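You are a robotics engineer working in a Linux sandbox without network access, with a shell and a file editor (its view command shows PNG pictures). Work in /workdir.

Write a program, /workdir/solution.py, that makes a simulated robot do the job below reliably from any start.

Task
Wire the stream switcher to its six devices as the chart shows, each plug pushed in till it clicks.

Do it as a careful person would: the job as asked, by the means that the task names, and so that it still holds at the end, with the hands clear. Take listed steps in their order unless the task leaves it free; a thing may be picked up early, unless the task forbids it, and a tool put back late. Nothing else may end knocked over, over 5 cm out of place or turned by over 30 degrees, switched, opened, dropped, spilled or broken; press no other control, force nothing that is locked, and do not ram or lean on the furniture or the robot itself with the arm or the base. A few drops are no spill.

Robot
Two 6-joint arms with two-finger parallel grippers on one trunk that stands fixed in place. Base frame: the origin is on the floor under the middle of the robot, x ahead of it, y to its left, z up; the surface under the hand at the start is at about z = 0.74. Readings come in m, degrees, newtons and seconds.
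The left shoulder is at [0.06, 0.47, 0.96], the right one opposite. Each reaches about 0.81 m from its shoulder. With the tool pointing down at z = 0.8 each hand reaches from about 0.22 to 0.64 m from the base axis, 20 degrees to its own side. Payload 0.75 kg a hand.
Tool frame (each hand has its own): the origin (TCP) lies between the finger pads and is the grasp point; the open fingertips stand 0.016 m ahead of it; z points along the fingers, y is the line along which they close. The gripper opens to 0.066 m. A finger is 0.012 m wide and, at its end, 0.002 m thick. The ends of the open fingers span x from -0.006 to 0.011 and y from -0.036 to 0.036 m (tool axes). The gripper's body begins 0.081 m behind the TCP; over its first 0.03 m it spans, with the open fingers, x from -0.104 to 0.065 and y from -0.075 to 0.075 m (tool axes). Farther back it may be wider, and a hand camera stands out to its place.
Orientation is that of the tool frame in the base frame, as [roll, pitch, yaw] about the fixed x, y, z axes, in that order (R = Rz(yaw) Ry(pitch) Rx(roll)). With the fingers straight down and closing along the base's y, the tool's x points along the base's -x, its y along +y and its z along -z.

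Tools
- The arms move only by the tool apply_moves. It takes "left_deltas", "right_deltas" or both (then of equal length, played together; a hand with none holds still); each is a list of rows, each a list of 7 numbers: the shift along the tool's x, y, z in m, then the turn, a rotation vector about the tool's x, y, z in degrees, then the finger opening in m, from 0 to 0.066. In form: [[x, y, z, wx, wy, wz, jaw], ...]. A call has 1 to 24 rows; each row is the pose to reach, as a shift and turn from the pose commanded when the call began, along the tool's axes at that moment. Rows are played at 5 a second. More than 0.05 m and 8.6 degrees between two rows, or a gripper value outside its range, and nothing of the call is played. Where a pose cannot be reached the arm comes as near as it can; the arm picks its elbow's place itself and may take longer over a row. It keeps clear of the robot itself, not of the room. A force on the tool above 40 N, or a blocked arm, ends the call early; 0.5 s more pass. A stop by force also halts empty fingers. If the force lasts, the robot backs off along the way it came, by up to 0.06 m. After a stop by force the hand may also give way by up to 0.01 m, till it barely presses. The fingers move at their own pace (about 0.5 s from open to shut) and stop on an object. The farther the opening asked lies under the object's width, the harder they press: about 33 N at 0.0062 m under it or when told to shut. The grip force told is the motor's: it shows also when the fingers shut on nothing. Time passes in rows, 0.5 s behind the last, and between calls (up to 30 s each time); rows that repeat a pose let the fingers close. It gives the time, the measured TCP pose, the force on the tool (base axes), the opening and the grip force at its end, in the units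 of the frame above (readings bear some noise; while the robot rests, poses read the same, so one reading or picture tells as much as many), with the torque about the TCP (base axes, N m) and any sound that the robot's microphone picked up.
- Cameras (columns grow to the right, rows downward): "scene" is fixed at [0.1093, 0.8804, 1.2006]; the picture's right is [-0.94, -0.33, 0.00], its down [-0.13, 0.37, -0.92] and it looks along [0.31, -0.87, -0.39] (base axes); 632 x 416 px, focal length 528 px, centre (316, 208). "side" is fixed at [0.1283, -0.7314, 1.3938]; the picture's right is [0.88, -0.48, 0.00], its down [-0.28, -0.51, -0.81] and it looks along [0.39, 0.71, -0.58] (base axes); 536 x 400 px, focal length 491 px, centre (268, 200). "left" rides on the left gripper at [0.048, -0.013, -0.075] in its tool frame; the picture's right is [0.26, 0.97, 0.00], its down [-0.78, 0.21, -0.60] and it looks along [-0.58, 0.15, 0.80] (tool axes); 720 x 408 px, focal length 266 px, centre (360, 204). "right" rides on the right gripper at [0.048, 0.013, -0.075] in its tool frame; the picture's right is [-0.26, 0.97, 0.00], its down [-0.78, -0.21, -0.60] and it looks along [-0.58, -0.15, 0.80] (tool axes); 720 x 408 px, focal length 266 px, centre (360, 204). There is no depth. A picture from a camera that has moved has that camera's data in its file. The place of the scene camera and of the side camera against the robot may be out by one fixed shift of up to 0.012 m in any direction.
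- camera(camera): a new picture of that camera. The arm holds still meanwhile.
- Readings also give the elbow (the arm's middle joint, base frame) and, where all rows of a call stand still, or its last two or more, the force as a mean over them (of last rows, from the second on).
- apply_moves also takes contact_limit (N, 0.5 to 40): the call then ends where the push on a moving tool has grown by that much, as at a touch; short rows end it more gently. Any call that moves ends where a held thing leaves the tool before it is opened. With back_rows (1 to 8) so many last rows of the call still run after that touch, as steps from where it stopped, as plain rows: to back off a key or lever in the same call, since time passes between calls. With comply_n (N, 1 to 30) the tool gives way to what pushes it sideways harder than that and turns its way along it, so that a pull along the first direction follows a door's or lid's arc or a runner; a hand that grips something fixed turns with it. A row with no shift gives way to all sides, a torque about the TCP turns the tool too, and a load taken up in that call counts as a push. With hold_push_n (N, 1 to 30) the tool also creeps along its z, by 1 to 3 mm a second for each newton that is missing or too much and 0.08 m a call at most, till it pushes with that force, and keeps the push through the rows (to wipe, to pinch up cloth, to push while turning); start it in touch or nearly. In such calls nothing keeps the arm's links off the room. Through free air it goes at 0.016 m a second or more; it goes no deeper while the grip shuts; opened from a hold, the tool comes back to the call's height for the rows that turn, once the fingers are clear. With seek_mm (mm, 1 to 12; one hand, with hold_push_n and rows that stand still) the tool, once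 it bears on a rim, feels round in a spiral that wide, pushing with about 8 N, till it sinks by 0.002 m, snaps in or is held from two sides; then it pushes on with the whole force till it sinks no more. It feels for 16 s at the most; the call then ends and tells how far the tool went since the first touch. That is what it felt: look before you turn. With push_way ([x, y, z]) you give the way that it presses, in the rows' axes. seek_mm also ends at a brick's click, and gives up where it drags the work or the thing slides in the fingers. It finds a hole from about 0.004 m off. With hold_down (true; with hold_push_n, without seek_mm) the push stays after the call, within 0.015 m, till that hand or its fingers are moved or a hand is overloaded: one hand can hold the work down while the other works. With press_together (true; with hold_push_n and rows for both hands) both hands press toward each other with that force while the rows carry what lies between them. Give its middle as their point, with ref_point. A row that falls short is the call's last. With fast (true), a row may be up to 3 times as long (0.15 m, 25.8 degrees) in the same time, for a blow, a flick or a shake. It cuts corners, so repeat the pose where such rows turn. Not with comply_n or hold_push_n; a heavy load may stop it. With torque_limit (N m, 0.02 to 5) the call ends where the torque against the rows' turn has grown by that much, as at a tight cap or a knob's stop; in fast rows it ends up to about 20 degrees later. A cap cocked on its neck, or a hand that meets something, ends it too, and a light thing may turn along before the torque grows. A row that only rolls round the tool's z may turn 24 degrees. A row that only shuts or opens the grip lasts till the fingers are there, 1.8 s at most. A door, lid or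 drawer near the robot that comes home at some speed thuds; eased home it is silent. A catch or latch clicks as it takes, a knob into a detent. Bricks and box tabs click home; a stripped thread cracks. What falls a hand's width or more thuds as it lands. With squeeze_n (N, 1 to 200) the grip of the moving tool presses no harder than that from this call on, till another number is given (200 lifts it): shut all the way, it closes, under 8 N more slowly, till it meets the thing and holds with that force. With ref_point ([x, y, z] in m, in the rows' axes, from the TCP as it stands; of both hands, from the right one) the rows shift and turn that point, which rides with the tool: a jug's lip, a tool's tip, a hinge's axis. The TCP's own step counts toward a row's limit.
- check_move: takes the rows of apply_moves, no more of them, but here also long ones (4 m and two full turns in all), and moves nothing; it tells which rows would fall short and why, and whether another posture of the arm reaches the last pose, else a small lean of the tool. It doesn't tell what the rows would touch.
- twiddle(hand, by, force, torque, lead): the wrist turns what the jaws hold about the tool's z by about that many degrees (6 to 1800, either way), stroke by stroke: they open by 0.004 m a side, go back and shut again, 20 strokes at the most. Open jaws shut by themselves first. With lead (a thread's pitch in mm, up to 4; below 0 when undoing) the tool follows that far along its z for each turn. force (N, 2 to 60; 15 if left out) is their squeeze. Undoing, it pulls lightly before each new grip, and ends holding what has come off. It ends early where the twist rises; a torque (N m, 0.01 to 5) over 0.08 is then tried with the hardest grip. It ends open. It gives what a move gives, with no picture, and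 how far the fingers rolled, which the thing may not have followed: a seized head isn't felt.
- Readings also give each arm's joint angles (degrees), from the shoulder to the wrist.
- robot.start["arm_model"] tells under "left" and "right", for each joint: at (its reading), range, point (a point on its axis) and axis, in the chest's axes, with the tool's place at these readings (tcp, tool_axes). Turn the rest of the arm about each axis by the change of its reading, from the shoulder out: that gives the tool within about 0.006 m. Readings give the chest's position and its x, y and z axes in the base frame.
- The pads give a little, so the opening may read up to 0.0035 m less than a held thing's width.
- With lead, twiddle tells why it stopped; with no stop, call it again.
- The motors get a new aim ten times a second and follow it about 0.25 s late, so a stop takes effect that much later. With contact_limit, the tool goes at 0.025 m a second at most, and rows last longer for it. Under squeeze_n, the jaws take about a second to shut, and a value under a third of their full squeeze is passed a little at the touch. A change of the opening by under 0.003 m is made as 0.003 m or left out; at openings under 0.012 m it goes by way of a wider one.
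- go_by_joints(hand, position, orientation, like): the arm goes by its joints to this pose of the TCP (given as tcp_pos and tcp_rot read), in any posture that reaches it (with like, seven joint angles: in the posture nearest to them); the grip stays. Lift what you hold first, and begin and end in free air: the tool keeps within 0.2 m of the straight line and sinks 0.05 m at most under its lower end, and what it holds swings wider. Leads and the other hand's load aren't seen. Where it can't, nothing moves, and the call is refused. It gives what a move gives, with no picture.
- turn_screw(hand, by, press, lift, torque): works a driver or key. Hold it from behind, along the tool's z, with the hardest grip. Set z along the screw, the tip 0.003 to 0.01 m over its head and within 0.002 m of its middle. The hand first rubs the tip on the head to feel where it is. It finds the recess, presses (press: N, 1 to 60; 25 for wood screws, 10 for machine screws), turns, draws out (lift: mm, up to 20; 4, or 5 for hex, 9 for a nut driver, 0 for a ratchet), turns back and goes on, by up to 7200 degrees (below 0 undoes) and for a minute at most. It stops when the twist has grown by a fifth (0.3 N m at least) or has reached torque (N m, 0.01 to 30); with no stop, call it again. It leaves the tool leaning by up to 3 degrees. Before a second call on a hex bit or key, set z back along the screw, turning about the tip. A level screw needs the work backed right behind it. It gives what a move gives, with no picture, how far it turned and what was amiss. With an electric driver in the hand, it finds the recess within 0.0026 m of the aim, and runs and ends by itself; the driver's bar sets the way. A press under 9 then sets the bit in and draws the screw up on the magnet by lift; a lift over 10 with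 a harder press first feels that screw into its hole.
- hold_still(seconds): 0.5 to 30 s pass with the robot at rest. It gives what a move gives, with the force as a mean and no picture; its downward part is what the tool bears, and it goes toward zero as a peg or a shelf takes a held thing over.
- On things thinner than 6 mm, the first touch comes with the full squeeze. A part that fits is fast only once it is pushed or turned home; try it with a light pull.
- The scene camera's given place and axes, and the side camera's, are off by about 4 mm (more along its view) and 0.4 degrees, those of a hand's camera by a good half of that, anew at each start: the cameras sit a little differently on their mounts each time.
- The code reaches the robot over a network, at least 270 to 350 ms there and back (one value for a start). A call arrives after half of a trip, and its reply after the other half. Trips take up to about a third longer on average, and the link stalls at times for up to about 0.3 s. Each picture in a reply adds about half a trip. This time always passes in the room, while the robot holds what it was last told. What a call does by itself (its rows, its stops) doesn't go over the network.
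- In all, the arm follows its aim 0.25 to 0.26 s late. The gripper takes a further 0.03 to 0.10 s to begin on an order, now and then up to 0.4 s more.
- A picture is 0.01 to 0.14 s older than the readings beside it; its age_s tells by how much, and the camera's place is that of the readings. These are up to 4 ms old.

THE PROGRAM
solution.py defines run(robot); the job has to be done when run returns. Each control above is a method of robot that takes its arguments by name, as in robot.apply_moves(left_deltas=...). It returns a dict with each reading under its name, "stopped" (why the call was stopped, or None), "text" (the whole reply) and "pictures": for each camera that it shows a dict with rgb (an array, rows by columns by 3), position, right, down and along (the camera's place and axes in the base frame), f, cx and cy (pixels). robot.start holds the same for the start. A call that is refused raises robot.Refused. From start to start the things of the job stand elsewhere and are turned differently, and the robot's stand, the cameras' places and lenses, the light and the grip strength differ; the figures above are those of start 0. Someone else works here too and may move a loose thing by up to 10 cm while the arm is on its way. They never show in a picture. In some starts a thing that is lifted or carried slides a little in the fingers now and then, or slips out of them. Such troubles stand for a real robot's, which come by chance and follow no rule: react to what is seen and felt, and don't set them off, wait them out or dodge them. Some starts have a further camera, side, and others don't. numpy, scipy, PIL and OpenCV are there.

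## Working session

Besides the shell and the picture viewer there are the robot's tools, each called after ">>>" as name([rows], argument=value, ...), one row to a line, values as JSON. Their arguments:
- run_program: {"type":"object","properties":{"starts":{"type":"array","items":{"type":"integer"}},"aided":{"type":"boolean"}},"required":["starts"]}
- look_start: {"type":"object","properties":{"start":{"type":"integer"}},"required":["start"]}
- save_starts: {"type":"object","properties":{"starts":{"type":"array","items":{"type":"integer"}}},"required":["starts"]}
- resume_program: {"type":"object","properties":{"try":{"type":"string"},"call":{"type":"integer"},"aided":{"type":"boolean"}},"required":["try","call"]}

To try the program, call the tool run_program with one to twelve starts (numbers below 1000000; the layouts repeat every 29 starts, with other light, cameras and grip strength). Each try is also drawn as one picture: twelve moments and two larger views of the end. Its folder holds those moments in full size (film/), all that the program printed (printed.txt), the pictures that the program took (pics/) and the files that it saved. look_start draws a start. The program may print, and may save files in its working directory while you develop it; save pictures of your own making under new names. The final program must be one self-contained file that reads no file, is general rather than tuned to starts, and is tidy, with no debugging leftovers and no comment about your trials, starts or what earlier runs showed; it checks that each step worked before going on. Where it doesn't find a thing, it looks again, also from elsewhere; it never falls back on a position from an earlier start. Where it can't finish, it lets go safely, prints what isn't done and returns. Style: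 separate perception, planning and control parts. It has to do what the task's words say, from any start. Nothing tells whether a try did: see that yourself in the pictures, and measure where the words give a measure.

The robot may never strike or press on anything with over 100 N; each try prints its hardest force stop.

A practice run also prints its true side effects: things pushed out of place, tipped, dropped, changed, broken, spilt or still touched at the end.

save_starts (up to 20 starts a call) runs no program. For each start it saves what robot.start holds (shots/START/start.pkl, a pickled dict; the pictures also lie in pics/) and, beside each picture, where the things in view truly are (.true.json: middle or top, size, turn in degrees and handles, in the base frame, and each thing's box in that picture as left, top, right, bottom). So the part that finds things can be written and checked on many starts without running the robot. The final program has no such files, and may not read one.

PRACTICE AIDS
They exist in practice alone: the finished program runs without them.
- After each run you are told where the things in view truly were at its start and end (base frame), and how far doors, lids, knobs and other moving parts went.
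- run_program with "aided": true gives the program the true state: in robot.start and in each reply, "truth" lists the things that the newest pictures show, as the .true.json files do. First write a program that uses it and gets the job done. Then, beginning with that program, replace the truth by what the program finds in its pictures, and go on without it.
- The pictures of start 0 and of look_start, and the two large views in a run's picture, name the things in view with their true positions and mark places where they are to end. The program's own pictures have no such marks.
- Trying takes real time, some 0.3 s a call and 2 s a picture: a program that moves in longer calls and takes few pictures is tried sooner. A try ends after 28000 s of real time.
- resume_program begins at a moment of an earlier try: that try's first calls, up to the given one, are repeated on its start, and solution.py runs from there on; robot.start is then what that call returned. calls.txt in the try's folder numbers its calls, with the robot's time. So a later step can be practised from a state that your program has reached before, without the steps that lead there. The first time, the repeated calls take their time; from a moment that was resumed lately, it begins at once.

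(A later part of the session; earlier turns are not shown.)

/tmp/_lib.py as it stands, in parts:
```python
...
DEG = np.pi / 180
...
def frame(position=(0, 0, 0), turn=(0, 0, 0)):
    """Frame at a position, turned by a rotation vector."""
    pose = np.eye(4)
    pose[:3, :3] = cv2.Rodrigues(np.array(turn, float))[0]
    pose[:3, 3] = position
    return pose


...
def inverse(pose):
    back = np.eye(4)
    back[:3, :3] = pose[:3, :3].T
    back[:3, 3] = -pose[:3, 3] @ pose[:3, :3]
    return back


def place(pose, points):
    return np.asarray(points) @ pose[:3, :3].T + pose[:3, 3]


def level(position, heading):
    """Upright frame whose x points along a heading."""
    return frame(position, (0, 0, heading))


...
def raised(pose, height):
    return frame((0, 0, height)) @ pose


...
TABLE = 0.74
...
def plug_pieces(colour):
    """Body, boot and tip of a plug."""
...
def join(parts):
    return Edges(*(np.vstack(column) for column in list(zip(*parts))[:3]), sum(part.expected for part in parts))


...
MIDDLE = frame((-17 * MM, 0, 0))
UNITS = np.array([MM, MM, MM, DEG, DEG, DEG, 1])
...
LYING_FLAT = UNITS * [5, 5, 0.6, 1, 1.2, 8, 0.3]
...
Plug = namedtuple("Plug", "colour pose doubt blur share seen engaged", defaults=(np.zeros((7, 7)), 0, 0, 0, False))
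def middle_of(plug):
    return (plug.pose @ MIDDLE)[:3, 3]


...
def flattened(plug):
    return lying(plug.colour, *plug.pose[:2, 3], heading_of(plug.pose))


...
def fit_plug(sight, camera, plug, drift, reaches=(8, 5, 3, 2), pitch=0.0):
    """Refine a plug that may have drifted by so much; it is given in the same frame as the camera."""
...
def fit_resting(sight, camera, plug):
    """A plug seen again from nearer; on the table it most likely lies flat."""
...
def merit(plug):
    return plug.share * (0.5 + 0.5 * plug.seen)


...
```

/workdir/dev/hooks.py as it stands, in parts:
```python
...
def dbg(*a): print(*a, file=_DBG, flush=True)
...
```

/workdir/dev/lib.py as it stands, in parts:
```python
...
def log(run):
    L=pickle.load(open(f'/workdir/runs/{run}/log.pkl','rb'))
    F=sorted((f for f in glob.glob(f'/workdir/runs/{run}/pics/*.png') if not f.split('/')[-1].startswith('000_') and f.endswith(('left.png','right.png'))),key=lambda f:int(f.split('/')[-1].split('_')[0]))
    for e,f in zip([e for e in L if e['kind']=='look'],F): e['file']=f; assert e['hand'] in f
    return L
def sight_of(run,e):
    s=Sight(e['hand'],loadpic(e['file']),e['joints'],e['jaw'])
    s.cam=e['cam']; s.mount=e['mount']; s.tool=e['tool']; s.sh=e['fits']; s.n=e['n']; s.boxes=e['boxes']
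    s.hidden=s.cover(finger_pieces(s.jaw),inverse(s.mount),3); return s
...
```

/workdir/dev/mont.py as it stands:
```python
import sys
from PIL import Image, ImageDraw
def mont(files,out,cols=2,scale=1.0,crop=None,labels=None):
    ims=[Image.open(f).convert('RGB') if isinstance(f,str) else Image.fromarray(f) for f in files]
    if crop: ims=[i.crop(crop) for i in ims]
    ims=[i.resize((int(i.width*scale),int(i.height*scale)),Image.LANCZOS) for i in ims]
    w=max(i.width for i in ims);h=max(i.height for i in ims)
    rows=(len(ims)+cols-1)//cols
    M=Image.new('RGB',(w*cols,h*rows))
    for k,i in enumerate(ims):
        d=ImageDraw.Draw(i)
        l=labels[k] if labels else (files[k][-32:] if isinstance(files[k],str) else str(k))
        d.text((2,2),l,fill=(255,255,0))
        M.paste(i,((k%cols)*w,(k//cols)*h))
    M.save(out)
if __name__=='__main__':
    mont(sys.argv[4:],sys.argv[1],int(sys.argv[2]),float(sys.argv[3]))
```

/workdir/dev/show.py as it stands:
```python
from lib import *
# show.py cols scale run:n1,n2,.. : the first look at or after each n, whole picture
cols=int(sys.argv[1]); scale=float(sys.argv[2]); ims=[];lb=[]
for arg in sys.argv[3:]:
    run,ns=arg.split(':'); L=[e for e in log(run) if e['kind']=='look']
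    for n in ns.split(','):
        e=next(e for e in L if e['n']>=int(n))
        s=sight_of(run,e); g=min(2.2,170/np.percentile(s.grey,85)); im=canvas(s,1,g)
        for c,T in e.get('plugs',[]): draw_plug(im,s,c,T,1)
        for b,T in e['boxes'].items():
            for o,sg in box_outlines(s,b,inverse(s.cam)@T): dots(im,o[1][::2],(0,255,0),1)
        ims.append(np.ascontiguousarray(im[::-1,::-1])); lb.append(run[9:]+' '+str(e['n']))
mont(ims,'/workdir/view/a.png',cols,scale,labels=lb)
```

```bash
cd /workdir; awk '/  #67[0-9] /{f=1} /  #695 /{f=0} f' runs/018_start37/dbg.txt | grep -E "push|look|rub|ent" | cut -c1-100; cat > dev/t32.py <<'E'
import re,glob
# for every heard snap: the push before it, and whether it was a big advance; and looks under load near home
from collections import Counter
tips=dict(y=13,r=9,w=9,p=30,b=14,g=9.5)
n=Counter()
for f in sorted(glob.glob('/workdir/runs/01[5678]_*/dbg.txt')):
    c=None; last=None; prev=None; lines=open(f).read().split('\n')
    for i,l in enumerate(lines):
        m=re.match(r'== #\d+ \w+ (\w)\(',l)
        if m: c=m.group(1); last=prev=None
        m=re.match(r'\s+push ff(\d+) \[ *(-?[\d.]+)',l)
        if m: prev=last; last=(int(m.group(1)),float(m.group(2)),i)
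        if l.startswith('  look') and last and last[2]==i-1 and last[1]>tips[c]-4 and last[0]>=6:
            nxt=lines[i+1]; rest='\n'.join(lines[i:]).split('\n==')[0]
            print(f[14:-8],c,l.split()[1],last[:2],prev and prev[:2],'snap next' if 'snap' in nxt else 'snap later' if 'snap' in rest else 'NONE')
E
python3 dev/t32.py
```

```text
  look 672 {'cam': 1.0} [570.1 327.3  -0.3] held [-5.7 -0.1 19.9][179.7 -27.4 178.7] s1.00 b0.10
    push ff0 [-1.2 -0.5 -0.5][0.3 0.3 0. ] u[1.1 0.2]
  look 676 {'cam': 1.0} [570.2 327.4  -0.3] held [-5.7 -0.1 19.9][179.5 -27.4 178.9] s1.00 b0.12
    push ff0 [-1.2 -0.6 -0.5][ 0.2  0.4 -0.2] u[ 0.1 -0.1]
    push ff2 [-1.2 -0.7 -0.4][ 0.4  0.3 -0. ] u[ 0.1 -0.1]
    rub [ 1.9 -0.7  0.7][-0.3 -0.1 -0. ] u[ 3.2 -0.2]
  look 680 {'cam': 1.0} [570.  327.2  -0.1] held [-5.7 -0.  20. ][179.5 -27.7 178.3] s0.76 b0.49 eng
    push ff4 [ 2.9 -0.4  0.5][-0.2  0.2  0.1] u[0.8 0.1]
    push ff4 [ 3.1 -0.3  0.5][-0.2  0.2  0.1] u[1.  0.1]
  look 683 {'cam': 1.0} [570.1 327.2  -0.1] held [-5.7 -0.  20. ][179.5 -27.7 178.3] s0.76 b0.51 eng
    push ff6 [ 3.4 -0.3  0.4][ 0.1  0.2 -0.1] u[0.5 0.1]
    push ff8 [ 5.8 -0.4  0.5][-0.  -0.3 -0.2] u[ 2.9 -0. ]
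  look 686 {'cam': 0.98} [570.1 327.   -0.2] held [-5.7 -0.  20. ][179.5 -27.7 178.3] s0.71 b0.58 en
   entered True [ 5.8 -0.2  0.4][-0.  -0.2 -0.1] u[0. 0.]
    push ff0 [6.7 0.2 0.6][-0.1  0.3  0.3] u[0.9 0.4]
    push ff0 [6.7 0.2 0.6][-0.1  0.3  0.3] u[0.9 0.4]
    push ff2 [7.2 0.1 0.6][0.2 0.3 0.3] u[1.4 0.3]
    push ff4 [ 7.5 -0.   0.4][0.1 0.3 0.1] u[1.7 0.2]
    push ff6 [ 7.6 -0.1  0.3][0.1 0.4 0.2] u[1.8 0.1]
    push ff8 [ 7.7 -0.1  0.2][-0.   0.4  0.1] u[1.8 0.1]
    push ff10 [ 7.8 -0.3  0.1][-0.1  0.4  0.2] u[ 2.  -0.1]
    push ff12 [ 7.9 -0.4  0. ][-0.2  0.5  0.2] u[ 2.1 -0.2]
015_start0 y 646 (16, 14.8) (14, 12.4) NONE
015_start13 y 713 (10, 9.6) (8, 9.3) snap later
015_start13 b 1071 (6, 10.1) (4, 9.9) snap later
015_start17 p 496 (12, 29.2) (12, 25.3) snap next
015_start17 p 543 (16, 26.5) (16, 21.7) snap next
015_start17 y 630 (8, 12.3) (6, 9.3) NONE
015_start17 g 1016 (6, 5.9) (6, 5.2) snap later
015_start17 g 1038 (12, 9.3) (10, 7.4) snap next
015_start20 g 124 (6, 8.5) (4, 0.7) snap later
015_start20 w 195 (6, 6.3) (4, 0.8) snap later
015_start27 y 449 (8, 14.1) (6, 13.7) snap next
015_start9 r 134 (8, 5.7) (8, 2.8) snap later
015_start9 b 223 (10, 17.1) (8, 9.5) snap later
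015_start9 b 225 (10, 15.5) (10, 17.1) snap later
016_start1 b 150 (6, 12.3) (6, 9.2) snap later
016_start15 p 323 (10, 27.2) (10, 20.5) snap later
016_start15 p 325 (10, 28.7) (10, 27.2) snap later
016_start15 p 333 (14, 27.5) (12, 25.6) snap later
016_start15 p 335 (14, 28.2) (14, 27.5) snap next
016_start2 p 357 (18, 27.3) (16, 22.2) snap next
016_start3 b 400 (10, 10.6) (8, 9.6) snap later
016_start4 p 227 (16, 28.8) (16, 25.5) snap next
016_start5 b 223 (10, 11.6) (8, 9.2) snap next
016_start5 p 418 (20, 27.2) (18, 19.8) snap later
017_start10 w 146 (12, 19.2) (12, 7.9) snap next
017_start10 p 303 (10, 27.3) (8, 18.5) snap later
017_start11 w 220 (10, 9.7) (10, 8.1) snap later
017_start11 w 222 (10, 12.2) (10, 9.7) snap later
017_start11 p 301 (10, 26.8) (8, 21.0) snap later
017_start11 p 304 (12, 28.8) (10, 21.3) snap next
017_start11 y 397 (12, 10.1) (10, 7.6) snap next
017_start11 b 618 (10, 11.5) (8, 11.1) snap later
017_start11 b 683 (14, 10.5) (12, 9.8) snap next
017_start11 g 770 (10, 10.3) (8, 9.7) snap next
017_start12 p 386 (12, 29.6) (10, 20.5) snap next
017_start12 p 443 (10, 26.7) (8, 21.4) snap later
017_start12 r 608 (8, 5.1) (6, 3.7) snap later
017_start14 r 135 (8, 6.9) (6, 2.4) snap later
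017_start14 r 142 (10, 12.9) (8, 4.3) snap next
017_start14 b 202 (6, 10.1) (4, 9.1) snap later
017_start14 b 240 (6, 14.5) (6, 11.9) snap later
017_start14 p 511 (12, 26.9) (10, 19.3) snap later
017_start16 w 202 (12, 19.1) (10, 9.4) snap next
017_start16 p 266 (12, 29.3) (10, 21.7) snap later
017_start18 b 558 (8, 10.3) (6, 8.9) snap later
017_start19 b 520 (8, 10.2) (6, 9.4) snap later
017_start19 g 658 (6, 8.3) (4, 2.8) snap later
017_start19 g 660 (6, 11.4) (6, 8.3) snap later
017_start19 g 662 (6, 7.0) (6, 11.4) snap later
017_start19 g 669 (8, 10.2) (6, 6.7) snap later
017_start19 g 677 (14, 12.9) (12, 12.8) snap later
017_start23 p 212 (10, 28.6) (8, 19.6) snap later
017_start23 p 216 (10, 28.0) (10, 26.1) snap later
017_start23 b 564 (8, 10.5) (6, 8.7) snap later
017_start23 b 603 (10, 10.3) (8, 9.6) snap later
017_start6 w 182 (12, 15.8) (10, 6.7) snap later
017_start6 p 245 (12, 32.5) (10, 23.2) snap next
017_start7 p 299 (12, 27.3) (10, 20.4) snap later
017_start7 g 710 (6, 10.7) (4, 6.8) snap later
017_start7 g 716 (10, 11.3) (8, 9.8) snap later
018_start25 g 215 (6, 34.7) (4, 30.1) NONE
018_start25 g 217 (6, 39.8) (6, 34.7) NONE
018_start25 g 219 (6, 47.0) (6, 39.8) NONE
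018_start25 g 221 (6, 52.4) (6, 47.0) NONE
018_start25 g 223 (6, 53.5) (6, 52.4) NONE
018_start25 g 225 (6, 53.8) (6, 53.5) NONE
018_start25 g 227 (8, 53.8) (6, 53.8) NONE
018_start25 g 229 (10, 53.9) (8, 53.8) NONE
018_start25 g 231 (12, 54.2) (10, 53.9) NONE
018_start25 g 233 (14, 54.3) (12, 54.2) NONE
018_start25 g 235 (16, 54.4) (14, 54.3) NONE
018_start25 g 237 (16, 54.5) (16, 54.4) NONE
018_start25 g 239 (16, 54.7) (16, 54.5) NONE
018_start25 g 241 (16, 54.8) (16, 54.7) NONE
018_start25 g 243 (16, 54.9) (16, 54.8) NONE
018_start25 g 253 (6, 54.0) (4, 53.9) NONE
018_start25 g 255 (8, 54.0) (6, 54.0) NONE
018_start25 g 257 (10, 54.1) (8, 54.0) NONE
018_start25 g 259 (12, 54.5) (10, 54.1) NONE
018_start25 g 261 (14, 54.6) (12, 54.5) NONE
018_start25 g 263 (16, 54.7) (14, 54.6) NONE
018_start25 g 265 (18, 57.5) (16, 54.7) NONE
018_start25 g 267 (18, 54.4) (18, 57.5) NONE
018_start25 p 450 (10, 33.6) (8, 19.9) snap later
018_start25 b 715 (6, 31.8) (4, 31.9) NONE
018_start25 b 717 (8, 32.1) (6, 31.8) NONE
018_start25 b 719 (10, 32.1) (8, 32.1) NONE
018_start25 b 721 (12, 32.0) (10, 32.1) NONE
018_start25 b 723 (14, 32.0) (12, 32.0) NONE
018_start25 b 725 (16, 32.1) (14, 32.0) NONE
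018_start25 b 736 (6, 32.8) (4, 32.7) NONE
018_start25 b 738 (8, 32.0) (6, 32.8) NONE
018_start25 b 740 (10, 32.1) (8, 32.0) NONE
018_start25 b 742 (12, 32.1) (10, 32.1) NONE
018_start25 b 744 (14, 32.3) (12, 32.1) NONE
018_start25 b 746 (16, 32.4) (14, 32.3) NONE
018_start25 b 776 (18, 33.2) (16, 30.7) NONE
018_start25 b 778 (18, 30.9) (18, 33.2) NONE
018_start25 b 780 (18, 34.1) (18, 30.9) NONE
018_start25 b 782 (18, 34.1) (18, 34.1) NONE
018_start25 b 793 (6, 34.3) (4, 34.2) NONE
018_start25 b 795 (8, 34.3) (6, 34.3) NONE
018_start25 b 797 (10, 34.3) (8, 34.3) NONE
018_start25 b 799 (12, 34.2) (10, 34.3) NONE
018_start25 b 801 (14, 34.4) (12, 34.2) NONE
018_start25 b 803 (16, 35.3) (14, 34.4) NONE
018_start25 b 805 (16, 35.3) (16, 35.3) NONE
018_start25 b 807 (16, 35.3) (16, 35.3) NONE
018_start25 b 809 (16, 35.5) (16, 35.3) NONE
018_start25 b 811 (16, 35.5) (16, 35.5) NONE
018_start26 p 301 (10, 33.4) (8, 30.7) snap later
018_start26 p 307 (14, 26.5) (12, 23.1) snap later
018_start26 p 309 (14, 27.3) (14, 26.5) snap next
018_start28 w 180 (12, 9.8) (10, 8.8) snap next
018_start28 p 247 (12, 29.8) (10, 21.4) snap next
018_start28 g 577 (8, 6.2) (6, 5.0) snap later
018_start28 b 657 (6, 10.3) (4, 9.6) snap later
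018_start29 p 510 (12, 30.1) (10, 20.7) snap next
018_start29 p 559 (10, 30.2) (8, 23.4) snap later
018_start29 y 634 (14, 10.2) (12, 8.1) NONE
018_start29 y 643 (18, 17.0) (18, 15.7) NONE
018_start29 y 693 (18, 17.8) (18, 16.3) NONE
018_start29 r 790 (8, 5.1) (6, 3.5) snap later
018_start29 b 919 (6, 10.3) (6, 10.1) snap later
018_start30 w 169 (12, 19.2) (10, 5.2) snap next
018_start30 p 407 (10, 27.0) (8, 20.4) snap later
018_start30 p 411 (12, 31.0) (10, 21.8) snap later
018_start30 p 465 (10, 26.2) (8, 20.2) snap later
018_start30 w 870 (10, 10.6) (8, 2.5) snap later
018_start30 w 880 (10, 9.6) (8, 5.2) snap later
018_start30 g 1029 (6, 8.7) (4, 2.3) snap later
018_start32 p 346 (12, 29.7) (10, 21.5) snap later
018_start33 w 164 (10, 8.0) (8, 2.8) snap later
018_start33 w 172 (12, 14.8) (10, 5.9) snap next
018_start33 p 227 (10, 30.7) (8, 24.0) snap later
018_start33 p 230 (12, 27.8) (10, 20.3) snap next
018_start33 y 369 (8, 9.8) (6, 7.6) NONE
018_start33 y 395 (18, 16.8) (16, 11.3) NONE
018_start33 y 1439 (20, 16.7) (18, 13.7) NONE
018_start34 w 158 (10, 12.2) (8, 1.6) snap next
018_start34 p 243 (10, 26.4) (8, 17.0) snap later
018_start34 p 291 (12, 26.4) (10, 19.2) snap later
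018_start37 p 560 (12, 30.0) (10, 23.4) snap next
018_start37 r 686 (8, 5.8) (6, 3.4) NONE
018_start37 r 743 (18, 14.8) (18, 13.0) NONE
018_start37 b 902 (8, 10.4) (8, 9.2) snap later
018_start37 b 940 (8, 15.9) (6, 12.1) snap later
018_start37 w 1035 (10, 8.1) (8, 1.6) snap later
018_start42 p 386 (12, 26.5) (10, 19.3) snap later
018_start42 p 433 (12, 27.4) (10, 19.6) snap next
018_start42 y 513 (8, 11.1) (6, 9.9) snap next
018_start53 b 232 (12, 12.0) (10, 9.2) NONE
018_start53 b 240 (20, 18.4) (18, 15.4) NONE
018_start53 b 291 (22, 20.9) (20, 17.7) NONE
018_start53 b 349 (8, 16.0) (6, 9.9) snap later
018_start53 b 352 (8, 19.4) (8, 14.5) snap later
018_start53 p 663 (10, 27.3) (10, 23.6) snap next
018_start53 y 755 (10, 9.4) (8, 9.1) snap later
```

```bash
cd /workdir; dev/sum.sh 018_start42 | cut -c1-200; grep -E "^boxes" runs/018_start42/dbg.txt; grep -n -B12 -A6 "pop" runs/018_start42/dbg.txt | cut -c1-220 | head -50; grep "??" runs/018_start42/dbg.txt
```

```text
##### 018_start42 snaps 12 steps 19  real 2824 cpu 78 calls 795
#41 spot r(480,-71,-0) z746 r back24 gap4 r(505,1,0)|
#66 spot g(482,-264,-13) z746 r g(520,-296,0)|
#90 drag w(403,15,-16) z746 s0.00 l lean25 back0 gap4 w(371,47,-23)|
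#104 monitor w(414,25,-22) z745 s0.93 r lean25| h0 SNAP21
#146 switcher w(421,23,69) z745 s0.88 r| h0 SNAP21 !! #191 search red True
#191 spot r(506,-8,36) z746 r r(446,28,0)|
#216 switcher r(529,-143,-13) z746 r lean43 back24 gap4| h0 SNAP25
#262 camera r(463,47,28) z745 l| h0 SNAP13
#304 spot y(526,123,14) z746 l y(502,83,0)|
#322 spot p(418,266,-20) z745 s0.95 l lean13 p(385,-51,0)|
#344 switcher p(380,-57,-32) z747 s0.94 r| h0 SNAP12
#396 mic p(367,242,63) z747 l| h0 SNAP20
#440 switcher y(508,86,6) z746 l| h0 SNAP11
#478 router y(509,192,17) z746 l gap4| POP h0 SNAP7
#548 speaker b(396,-441,-27) z746 r lean22| h0 SNAP21
#584 switcher b(506,-355,-14) z746 r| h0 SNAP22
#623 switcher g(494,-189,9) z746 s0.95 r back28 gap4 pull33| h0 SNAP17
#660 power g(520,-296,-5) z746 r lean19| h0 SNAP10
#712 switcher w(542,-79,-9) z763 r gap5| !! #732 STOP the force on the tool passed its limit at 40 N (t !! #746 STOP the arm was blocked; the commanded pose is now th
  gaps y-0.7 (#523 cam r none) (#525 cam r none) (#527 cam r none) p0.2 y0.1 r-0.5 p0. w-1.6 w-0.2 g-0.4 b-0.3 w-0.3 g-0.8 b0.1 w-2. w-0.1 p0. r-0.5 y-0.1 p0.3 (#768 cam r none) (#770 cam r none) (#77
boxes {'switcher': [544.0, -59.0, -0.0], 'router': [543.0, 343.0, 10.0], 'camera': [554.0, 231.0, 0.0], 'mic': [559.0, 131.0, 0.0], 'speaker': [559.0, -374.0, -0.0], 'monitor': [559.0, -264.0, 0.0], 'power': [554.0, -464.0, 0.0]}
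689-  #481 t742 la [480.2 182.9 777.7] F[-6.1, 6.6, 3.8] w23.8  
690-  look 482 {'swi': 0.95, 'cam': 1.0}  
691-    sight [507.8 191.5 746.7][-0.1 -0.7 17.7] s0.97 seen0.89 b-0.03 from [508.1 191.7 746.5][ 0.3  0.  17.6]
692-  #483 t744 la [489.4 183.3 761.5] F[-6.3, 6.4, 4.3] w23.8  
693-  #484 t745 la [489.7 184.6 760.7] F[1.8, -2.3, 1.8] w23.8  
694-  #485 t746 la [490.  185.2 760.8] F[2.1, -2.3, 3.4] w14.9  
695-  look 486 {'cam': 1.0}  
696-    grasped [-9.3  0.1 22. ][-178.4  -30.3  179.7] s0.93 b0.32 sd0.5 from [-8.8  0.6 22.2][ 179.9  -30.8 -179.7]
697-  #487 t749 la [489.2 186.  783.4] F[5.5, -5.0, -5.4] w14.9  
698-  look 488 {'swi': 0.88, 'cam': 1.0, 'mic': 1.0}  held [-9.4  0.2 22. ][-178.3  -30.2  179.6] s0.90 b0.24
699-  #489 t753 la [487.5 320.1 812.9] F[9.9, -10.4, -8.0] w14.9  
700-  look 490 {'cam': 0.05, 'mic': 0.94}  held [-9.4  0.1 22. ][-178.7  -30.3  179.9] s0.88 b0.03
701:  #491 t756 la [482.6 333.2 796.1] F[0.5, -4.4, 2.8] w14.9  ['heard: pop']
702-  look 492 {'rou': 1.0} [543.3 343.6  10. ] held [-9.5  0.2 21.9][-178.1  -30.   179.2] s0.92 b0.11
703-  #493 t759 la [508.3 336.2 777.2] F[-7.3, 2.0, 3.8] w14.9  
704-  look 494 {'rou': 1.0} [542.6 344.2  10. ] held [-9.4  0.1 21.9][-178.3  -30.1  179.5] s1.00 b0.31
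705-  #495 t762 la [506.5 337.7 777.1] F[-8.0, 1.8, 2.8] w14.9  
706-   lined h0.0 [-4.5 -0.7 -0.1][-0.4 -0.1 -0.2]
707-  #496 t764 la [511.6 338.7 777.9] F[-11.2, 2.4, 5.4] w14.9  
??  #520 rou y [-0.7 -1.2 -0.1][-0.2  0.3  3.1] s1.00 seen1.00 
??  #523 cam r none 
??  #525 cam r none 
??  #527 cam r none 
??  #530 mic p [ 0.2  0.6 -0. ][-0.5  0.2  0.8] s1.00 seen1.00 
??  #533 swi y [ 0.1  0.4 -0.1][-0.7  0.4  0.7] s1.00 seen1.00 
??  #536 swi r [-0.5  0.3  0.1][ 0.3  0.  -1.2] s0.98 seen1.00 
??  #540 swi p [ 0.  -0.  -0.1][1.1 0.5 0.1] s0.98 seen1.00 
??  #543 swi w [-1.6  1.  -0.3][ 1.1  0.9 -9.4] s1.00 seen1.00 
??  #546 mon w [-0.2  0.4 -0.1][ 0.3  0.4 -2.9] s1.00 seen1.00 
??  #697 pow g [-0.4  0.1 -0. ][0.4 0.1 0.1] s1.00 seen1.00 
??  #700 spe b [-0.3  0.4 -0.1][ 0.4  0.2 -0.3] s1.00 seen1.00 
??  #703 mon w [-0.3  0.5 -0.1][ 0.2  0.3 -2.9] s0.98 seen1.00 
??  #706 swi g [-0.8 -0.3 -0.1][0.4 0.3 1.8] s1.00 seen1.00 
??  #709 swi b [ 0.1 -0.  -0.1][0.3 0.3 0.7] s1.00 seen1.00 
??  #712 swi w [-2.   0.9  0.1][ 0.7 -0.2 -8.7] s1.00 seen1.00 
??  #752 swi w [-0.1  0.4 -0. ][ 0.2  0.1 -0.8] s1.00 seen1.00 
??  #755 swi p [ 0.  -0.2 -0.1][1.  0.5 0.1] s1.00 seen1.00 
??  #758 swi r [-0.5 -0.4 -0. ][0.5 0.4 3.3] s1.00 seen1.00 
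??  #762 swi y [-0.1  0.4 -0. ][-0.4  0.3  0.2] s1.00 seen1.00 
??  #765 mic p [ 0.3  0.6 -0.1][-0.4  0.2  0.9] s1.00 seen1.00 
??  #768 cam r none 
??  #770 cam r none 
??  #772 cam r none 
??  #775 rou y [-0.8 -0.4 -0. ][-0.1  0.2  3.2] s1.00 seen1.00 
??  #779 swi b [ 0.1  0.  -0. ][0.1 0.2 0.8] s1.00 seen1.00 
??  #782 swi g [-0.8 -0.3 -0.1][0.3 0.4 3. ] s1.00 seen1.00 
??  #785 mon w [-0.3  0.4 -0.1][ 0.2  0.3 -3. ] s1.00 seen1.00 
??  #788 spe b [-0.4  0.4 -0. ][ 0.4  0.1 -0.2] s1.00 seen1.00 
??  #791 pow g [-0.6 -0.  -0. ][ 0.5  0.1 -0.3] s1.00 seen1.00 
```

```bash
cd /workdir/dev; python3 show.py 2 1 018_start42:477,486,488,490,522,527
```

```text
(no output)
```

View /workdir/view/a.png

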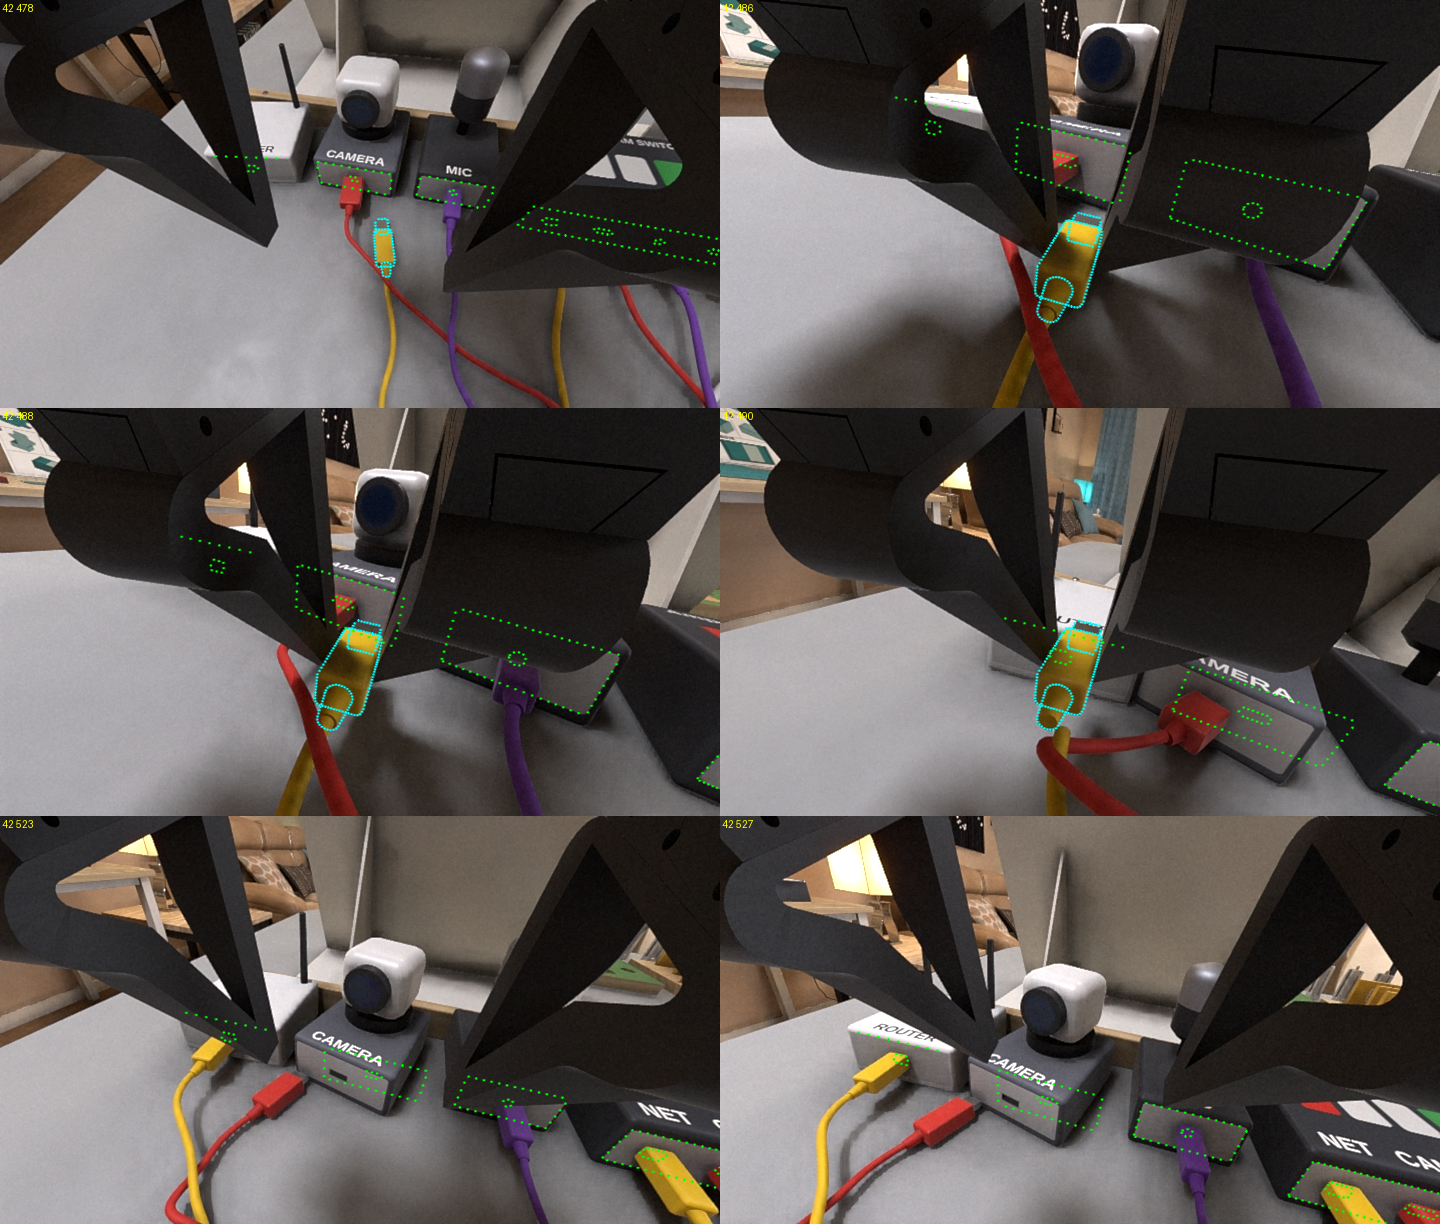

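```bash
cd /workdir; dev/sum.sh 018_start30 018_start37 | cut -c1-230; grep -c "heard: pop" runs/01[678]*/dbg.txt | grep -v ":0"; grep "heard: pop" runs/018_start3[07]/dbg.txt runs/016*/dbg.txt| cut -c1-140
```

```text
##### 018_start30 snaps 13 steps 31  real 3272 cpu 119 calls 1097
#41 spot r(500,-85,1) z746 r back12 gap2 r(496,-49,0)|
#62 spot g(482,-224,19) z746 r lean22 g(490,-217,0)|
#85 monitor w(482,-0,-10) z745 s0.98 r| h0 SNAP20
#132 switcher w(466,27,62) z746 s0.89 r| h0 SNAP10
#179 spot y(455,124,-19) z746 l y(507,154,0)|
#197 spot r(499,-46,10) z745 r back12 r(506,-13,0)|
#220 spot p(458,270,7) z746 l p(427,-57,0)| !! #243 no aside y(411,-5,-173)
#243 spot r(505,-16,17) z746 r r(506,-9,0)| !! #270 search purple True
#270 spot y(434,-1,-4) z747 l gap2 y(487,37,0)|
#290 spot p(455,-3,-29) z748 s0.96 l lean34 pull23 p(427,-69,0)|
#316 switcher p(402,-72,-40) z746 s0.86 r back12 gap4| !! #334 the plug cannot be pushed home with this grip
#348 drag p(396,-70,-17) z747 s0.00 l lean25 back0 p(357,-48,-15)|
#365 switcher p(401,-59,-16) z747 s0.97 r| h0 SNAP13
#423 mic p(388,193,70) z746 l| h0 SNAP13
#476 router y(449,-105,-51) z746 l lean28| h0 SNAP24
#525 switcher y(409,-37,-89) z746 s0.98 l back12 gap2| !! #544 the fingers do not hold the plug by its sides !! #552 search yellow True
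#552 spot r(519,72,5) z744 l r(517,94,0)| !! #554 the plug is not where it was seen
#560 spot r(540,62,5) z746 l r(532,85,0)|
#578 switcher y(485,-22,-64) z748 s0.92 l| !! #590 the fingers do not hold the plug by its sides
#595 spot r(511,98,24) z746 l r(528,175,0)|
#614 switcher y(477,-7,-65) z746 l lean25| h0 SNAP24
#660 camera r(542,188,37) z746 l lean37| h0 SNAP18
#701 drag r(485,-82,-74) z746 s0.00 l lean40 back0 gap2 r(403,-35,-15)| POP !! #713 something is in the fingers' way
#741 drag r(482,-60,-75) z746 s0.00 l lean40 back0 r(387,-60,-5)| !! #751 something is in the fingers' way
#756 switcher r(506,-119,-68) z747 l lean40 back28 gap2| h0 SNAP24
#808 spot g(505,-293,10) z746 r lean22 pull11 g(495,-320,0)| !! #840 search white True
#840 switcher w(529,-48,38) z746 s0.93 r lean34 back24| h0 SNAP26
#892 switcher b(495,-383,16) z746 r lean19| h0 SNAP22
#929 speaker b(495,-423,-58) z746 r lean22| h0 SNAP19
#967 switcher g(491,-216,6) z747 r| h0 SNAP20
#1004 power g(499,-325,-17) z746 r lean19| h0 h0.5 SNAP13
  gaps (#550 swi y none OPEN) p-0.3 (#722 swi w none OPEN) y-0.4 p0.3 r-1.1 y-0.6 w-0.1 g-1.3 b-0.6 w-0.1 g-0.3 b-0.6 w-0.6 p-0.3 r-0.6 y-0.5 p0.1 r-1.2 y-0.7
##### 018_start37 snaps 13 steps 33  real 3635 cpu 101 calls 1182
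#39 spot y(496,288,1) z747 l y(517,276,0)|
#62 spot r(483,-66,-23) z746 r r(503,-35,0)|
#80 spot b(463,-324,-36) z746 r b(521,-302,0)|
#102 switcher g(396,-112,7) z746 r| h0 SNAP17
#142 power g(412,-209,-53) z746 r lean25| h0 SNAP20
#180 spot r(512,-1,-23) z746 l r(534,90,0)|
#206 spot w(470,95,-28) z745 s0.96 l lean37 back28 gap2 pull14 w(458,-61,0)|
#232 monitor w(458,-71,-31) z746 s0.98 r| h0 SNAP17
#272 switcher w(510,166,49) z746 s0.93 l lean40 back12 gap2| !! #284 something is in the fingers' way
#288 switcher w(508,165,50) z744 s0.84 l lean37 gap2| !! #297 something is in the fingers' way
#301 drag w(474,135,54) z746 s0.00 l lean25 back0 gap2 w(379,135,0)|
#312 switcher w(410,169,59) z748 s0.69 l lean43 gap2| !! #322 something is in the fingers' way
#329 switcher w(412,165,58) z744 s0.84 l lean46 back12 gap4| h0 SNAP13
#382 spot y(361,222,82) z746 l pull14 y(515,193,0)|
#402 spot y(530,103,44) z746 l gap4 y(515,103,0)|
#423 spot r(516,61,21) z746 l r(489,31,0)|
#443 spot y(464,130,63) z746 l gap4 y(516,115,0)|
#465 switcher p(440,366,-16) z746 s0.96 l lean19| h0 SNAP16
#514 mic p(436,351,70) z746 s0.95 l| h0 SNAP18
#567 switcher y(506,136,45) z746 l| h0 SNAP20
#609 router y(461,161,33) z746 l lean22| h0 SNAP22
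#652 camera r(495,49,13) z746 l lean28 back12 gap2 pull10| POP h0 !! #699 STOP the force on the tool passed its limit at 42 N (t !! #714 STOP the force on the tool passed its limit at 49 N (t !! #714 left in [10.4 -0.2 -1.5][-0.3 
#720 camera r(570,327,0) z763 s0.96 l lean28 gap5| !! #745 STOP the force on the tool passed its limit at 45 N (t !! #787 search red True
#787 switcher r(515,27,-55) z746 l back12 gap2| !! #797 something is in the fingers' way
#801 switcher r(513,27,-57) z746 l lean37 back12 gap2| !! #819 the plug cannot be pushed home with this grip
#827 switcher r(445,63,-51) z747 l lean28| h0 SNAP18
#869 speaker b(522,-302,-1) z746 r| h0 SNAP17
#910 switcher b(505,-261,-22) z746 r lean37| h0 SNAP22
#955 monitor w(530,-110,-46) z746 r gap4| !! #967 something is in the fingers' way
#974 monitor w(532,-109,-44) z745 r back12| !! #993 the plug cannot be pushed home with this grip
#1004 monitor w(500,-156,-26) z746 r lean25| h0 SNAP15
#1047 switcher w(492,184,62) z744 s0.90 l back24 gap4| h0 SNAP16
#1100 switcher g(554,-63,2) z763 s0.98 r gap5| !! #1136 STOP the force on the tool passed its limit at 40 N (
  gaps r-0.3 r-0.2 p-0.1 y-0.2 p0.1 (#763 swi w none OPEN) g-0.7 (#770 mon w none) (#772 mon w none OPEN) g0.1 y-0.7 w-0. b-0.2 g-4.4 g-0.2 b-0.1 w-0. p-0.9 r-0.4 y-0.5 p0. r-0.4 y-0.7 w-1.5 b-0.1 g-0.1
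runs/017_start14/dbg.txt:1
runs/018_start30/dbg.txt:1
runs/018_start33/dbg.txt:4
runs/018_start37/dbg.txt:1
runs/018_start42/dbg.txt:1
runs/018_start30/dbg.txt:  #709 t1088 la [481.7 -82.3 763.5] F[-11.9, 12.0, 5.2] w9.6  ['heard: pop']
runs/018_start37/dbg.txt:  #667 t1029 la [511.7 327.2 809.8] F[7.0, -2.7, -4.0] w19.0  ['heard: pop, pop']
```

```bash
cd /workdir; cp -r src old/src_018; cd dev; cat > t33.py <<'E'
from lib import *
import re
def rolled(plug,roll):
    pose=flattened(plug).pose@frame(turn=(roll,0,0))
    return Plug(plug.colour,raised(pose,TABLE-place(pose,plug_pieces(plug.colour)[0])[:,2].min()))
def turned(plug): return plug._replace(pose=plug.pose@MIDDLE@level((0,0,0),np.pi)@inverse(MIDDLE))
ROLLED=UNITS*[5,5,1.5,10,5,8,.3]
out=[]
for run in sorted(glob.glob('/workdir/runs/01[78]_*')):
    r=run.split('/')[-1]
    if r=='018_start25': continue
    lines=open(run+'/dbg.txt').read().split('\n'); ns={}
    for i,l in enumerate(lines):
        if l.startswith('    sight'): ns[int(lines[i-1].split()[1])]=l
        if 'not where it was' in l and lines[i-1].startswith('  look'): ns[int(lines[i-1].split()[1])]='LOST'
    L=[e for e in log(r) if e['kind']=='look']; prev=None
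    for e in L:
        if e['n'] in ns:
            if ns[e['n']]=='LOST':
                if prev is None or prev[0]!=e['n']-2: continue
                p=prev[1]
            else:
                c,T=e['plugs'][-1]; p=Plug(c,e['cam']@T)
            prev=(e['n'],p)
            if p.pose[2,3]>0.760: continue
            s=sight_of(r,e)
            f=fit_resting(s,s.cam,p)
            if f.share>0.93 and e['n']%5: continue
            b=fit_plug(s,s.cam,turned(flattened(f)),LYING_FLAT,(7,4,3,2))
            rs=[fit_plug(s,s.cam,rolled(p,a*DEG),ROLLED,(10,6,4,3,2)) for a in (30,-30,60,-60,90)]
            rb=max(rs,key=merit); ro=np.degrees(Rotation.from_matrix(rb.pose[:3,:3]).as_euler('xyz'))
            out.append((r,e['n'],p.colour,f.share,merit(b)-merit(f),merit(rb)-merit(f),rb.share,ro[0],middle_of(rb)[2],ns[e['n']]=='LOST'))
pickle.dump(out,open('/tmp/t33.pkl','wb'))
print(len(out)); print('reversed')
for x in sorted(out,key=lambda x:-x[4])[:16]: print(x[0],x[1],x[2],np.round(x[3:9],2),x[9])
print('rolled')
for x in sorted(out,key=lambda x:-x[5])[:40]: print(x[0],x[1],x[2],np.round(x[3:9],3),x[9])
E
time python3 t33.py
```

```text
289
reversed
018_start29 110 white [  0.85   0.09  -0.22   0.63 -28.33   0.75] False
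018_start29 571 yellow [ 0.65  0.08 -0.    0.64 65.41  0.75] False
018_start29 569 yellow [ 0.71  0.07  0.03  0.74 69.09  0.75] False
018_start29 1083 white [ 0.46  0.06  0.52  0.98 57.75  0.75] True
018_start29 1091 white [ 0.43  0.04  0.52  0.95 58.08  0.75] True
018_start29 1114 white [ 0.48  0.04  0.52  1.   58.08  0.75] True
018_start30 580 yellow [ 0.74  0.03  0.25  0.99 21.16  0.75] False
017_start19 256 purple [  0.88   0.02   0.02   0.89 -87.29   0.75] False
017_start10 446 red [  0.18   0.02   0.29   0.48 -50.04   0.74] True
018_start30 320 purple [ 0.69  0.02  0.1   0.77 97.59  0.75] False
017_start22 237 purple [0.9  0.01 0.01 0.92 0.09 0.75] False
018_start32 106 green [ 0.68  0.    0.22  0.9  91.89  0.75] False
017_start19 449 red [  0.89   0.     0.01   0.9  -10.94   0.75] False
018_start29 1112 white [ 0.58 -0.    0.33  0.91 57.18  0.75] False
018_start37 276 white [ 0.89 -0.   -0.09  0.79  6.48  0.75] False
017_start18 430 red [ 0.76 -0.01 -0.02  0.74 12.62  0.75] False
rolled
018_start29 1122 white [ 0.329 -0.037  0.556  0.885 58.327  0.751] True
018_start29 1083 white [ 0.458  0.055  0.52   0.978 57.745  0.751] True
018_start29 1114 white [ 0.481  0.041  0.519  1.    58.081  0.751] True
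018_start29 1091 white [ 0.434  0.045  0.518  0.952 58.076  0.751] True
018_start29 1120 white [ 0.508 -0.015  0.352  0.859 57.174  0.749] False
018_start29 1089 white [ 0.529 -0.029  0.338  0.868 57.407  0.75 ] False
018_start29 1112 white [ 0.582 -0.001  0.326  0.908 57.18   0.75 ] False
018_start29 1081 white [ 0.562 -0.025  0.3    0.862 55.474  0.749] False
017_start10 446 red [  0.185   0.022   0.29    0.475 -50.042   0.742] True
018_start30 580 yellow [ 0.74   0.034  0.247  0.986 21.157  0.753] False
018_start30 322 purple [ 0.395 -0.048  0.237  0.632 72.731  0.742] False
018_start32 106 green [ 0.679  0.001  0.218  0.897 91.89   0.746] False
018_start29 1060 white [ 0.638 -0.139  0.179  0.836 20.319  0.752] False
017_start12 43 green [ 0.786 -0.157  0.172  0.958 84.805  0.744] False
017_start7 213 purple [ 0.69  -0.238  0.167  0.857 84.581  0.74 ] False
017_start7 680 green [ 0.833 -0.073  0.147  0.982  2.286  0.747] False
018_start31 264 purple [ 0.744 -0.317  0.136  0.88  85.663  0.743] False
017_start21 559 green [ 0.883 -0.126  0.117  1.    91.845  0.747] False
018_start29 1058 white [ 0.787 -0.236  0.112  0.879 18.905  0.75 ] False
018_start29 932 green [  0.676  -0.184   0.1     0.776 -10.231   0.745] False
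018_start30 320 purple [ 0.69   0.017  0.095  0.774 97.594  0.75 ] False
018_start33 195 purple [ 0.845 -0.22   0.093  0.938  1.173  0.747] False
018_start42 350 purple [ 0.759 -0.225  0.086  0.844 85.675  0.746] False
018_start34 210 purple [ 0.8   -0.265  0.08   0.88  84.899  0.742] False
017_start18 614 green [ 0.833 -0.009  0.079  0.912 86.96   0.744] False
018_start29 930 green [ 0.828 -0.07   0.077  0.905 -3.481  0.747] False
018_start33 1339 yellow [ 0.92  -0.108  0.066  0.986 -3.666  0.748] False
018_start30 760 red [ 0.935 -0.032  0.065  1.     2.666  0.749] False
017_start11 741 green [ 0.757 -0.058  0.063  0.819 87.316  0.747] False
018_start33 1134 yellow [ 0.925 -0.125  0.059  0.984 -3.306  0.749] False
018_start30 480 yellow [ 0.941 -0.09   0.059  1.    -0.585  0.748] False
018_start37 1049 white [ 0.758 -0.123  0.058  0.815  0.499  0.749] False
017_start7 682 green [ 0.829 -0.051  0.047  0.884  1.412  0.748] False
018_start53 65 red [ 0.953 -0.078  0.047  1.     2.841  0.748] False
018_start37 518 purple [ 0.886 -0.184  0.045  0.932  1.889  0.748] False
017_start21 180 purple [ 0.915 -0.268  0.042  0.957  0.629  0.748] False
018_start29 478 purple [  0.915  -0.329   0.042   0.957 -88.174   0.749] False
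017_start12 135 white [ 0.96  -0.113  0.04   1.     1.317  0.748] False
017_start11 252 purple [ 0.89  -0.234  0.039  0.929  4.146  0.747] False
017_start11 162 green [  0.857  -0.054   0.038   0.895 -79.575   0.746] False
real	2m13.409s
user	2m11.560s
sys	0m1.143s
```

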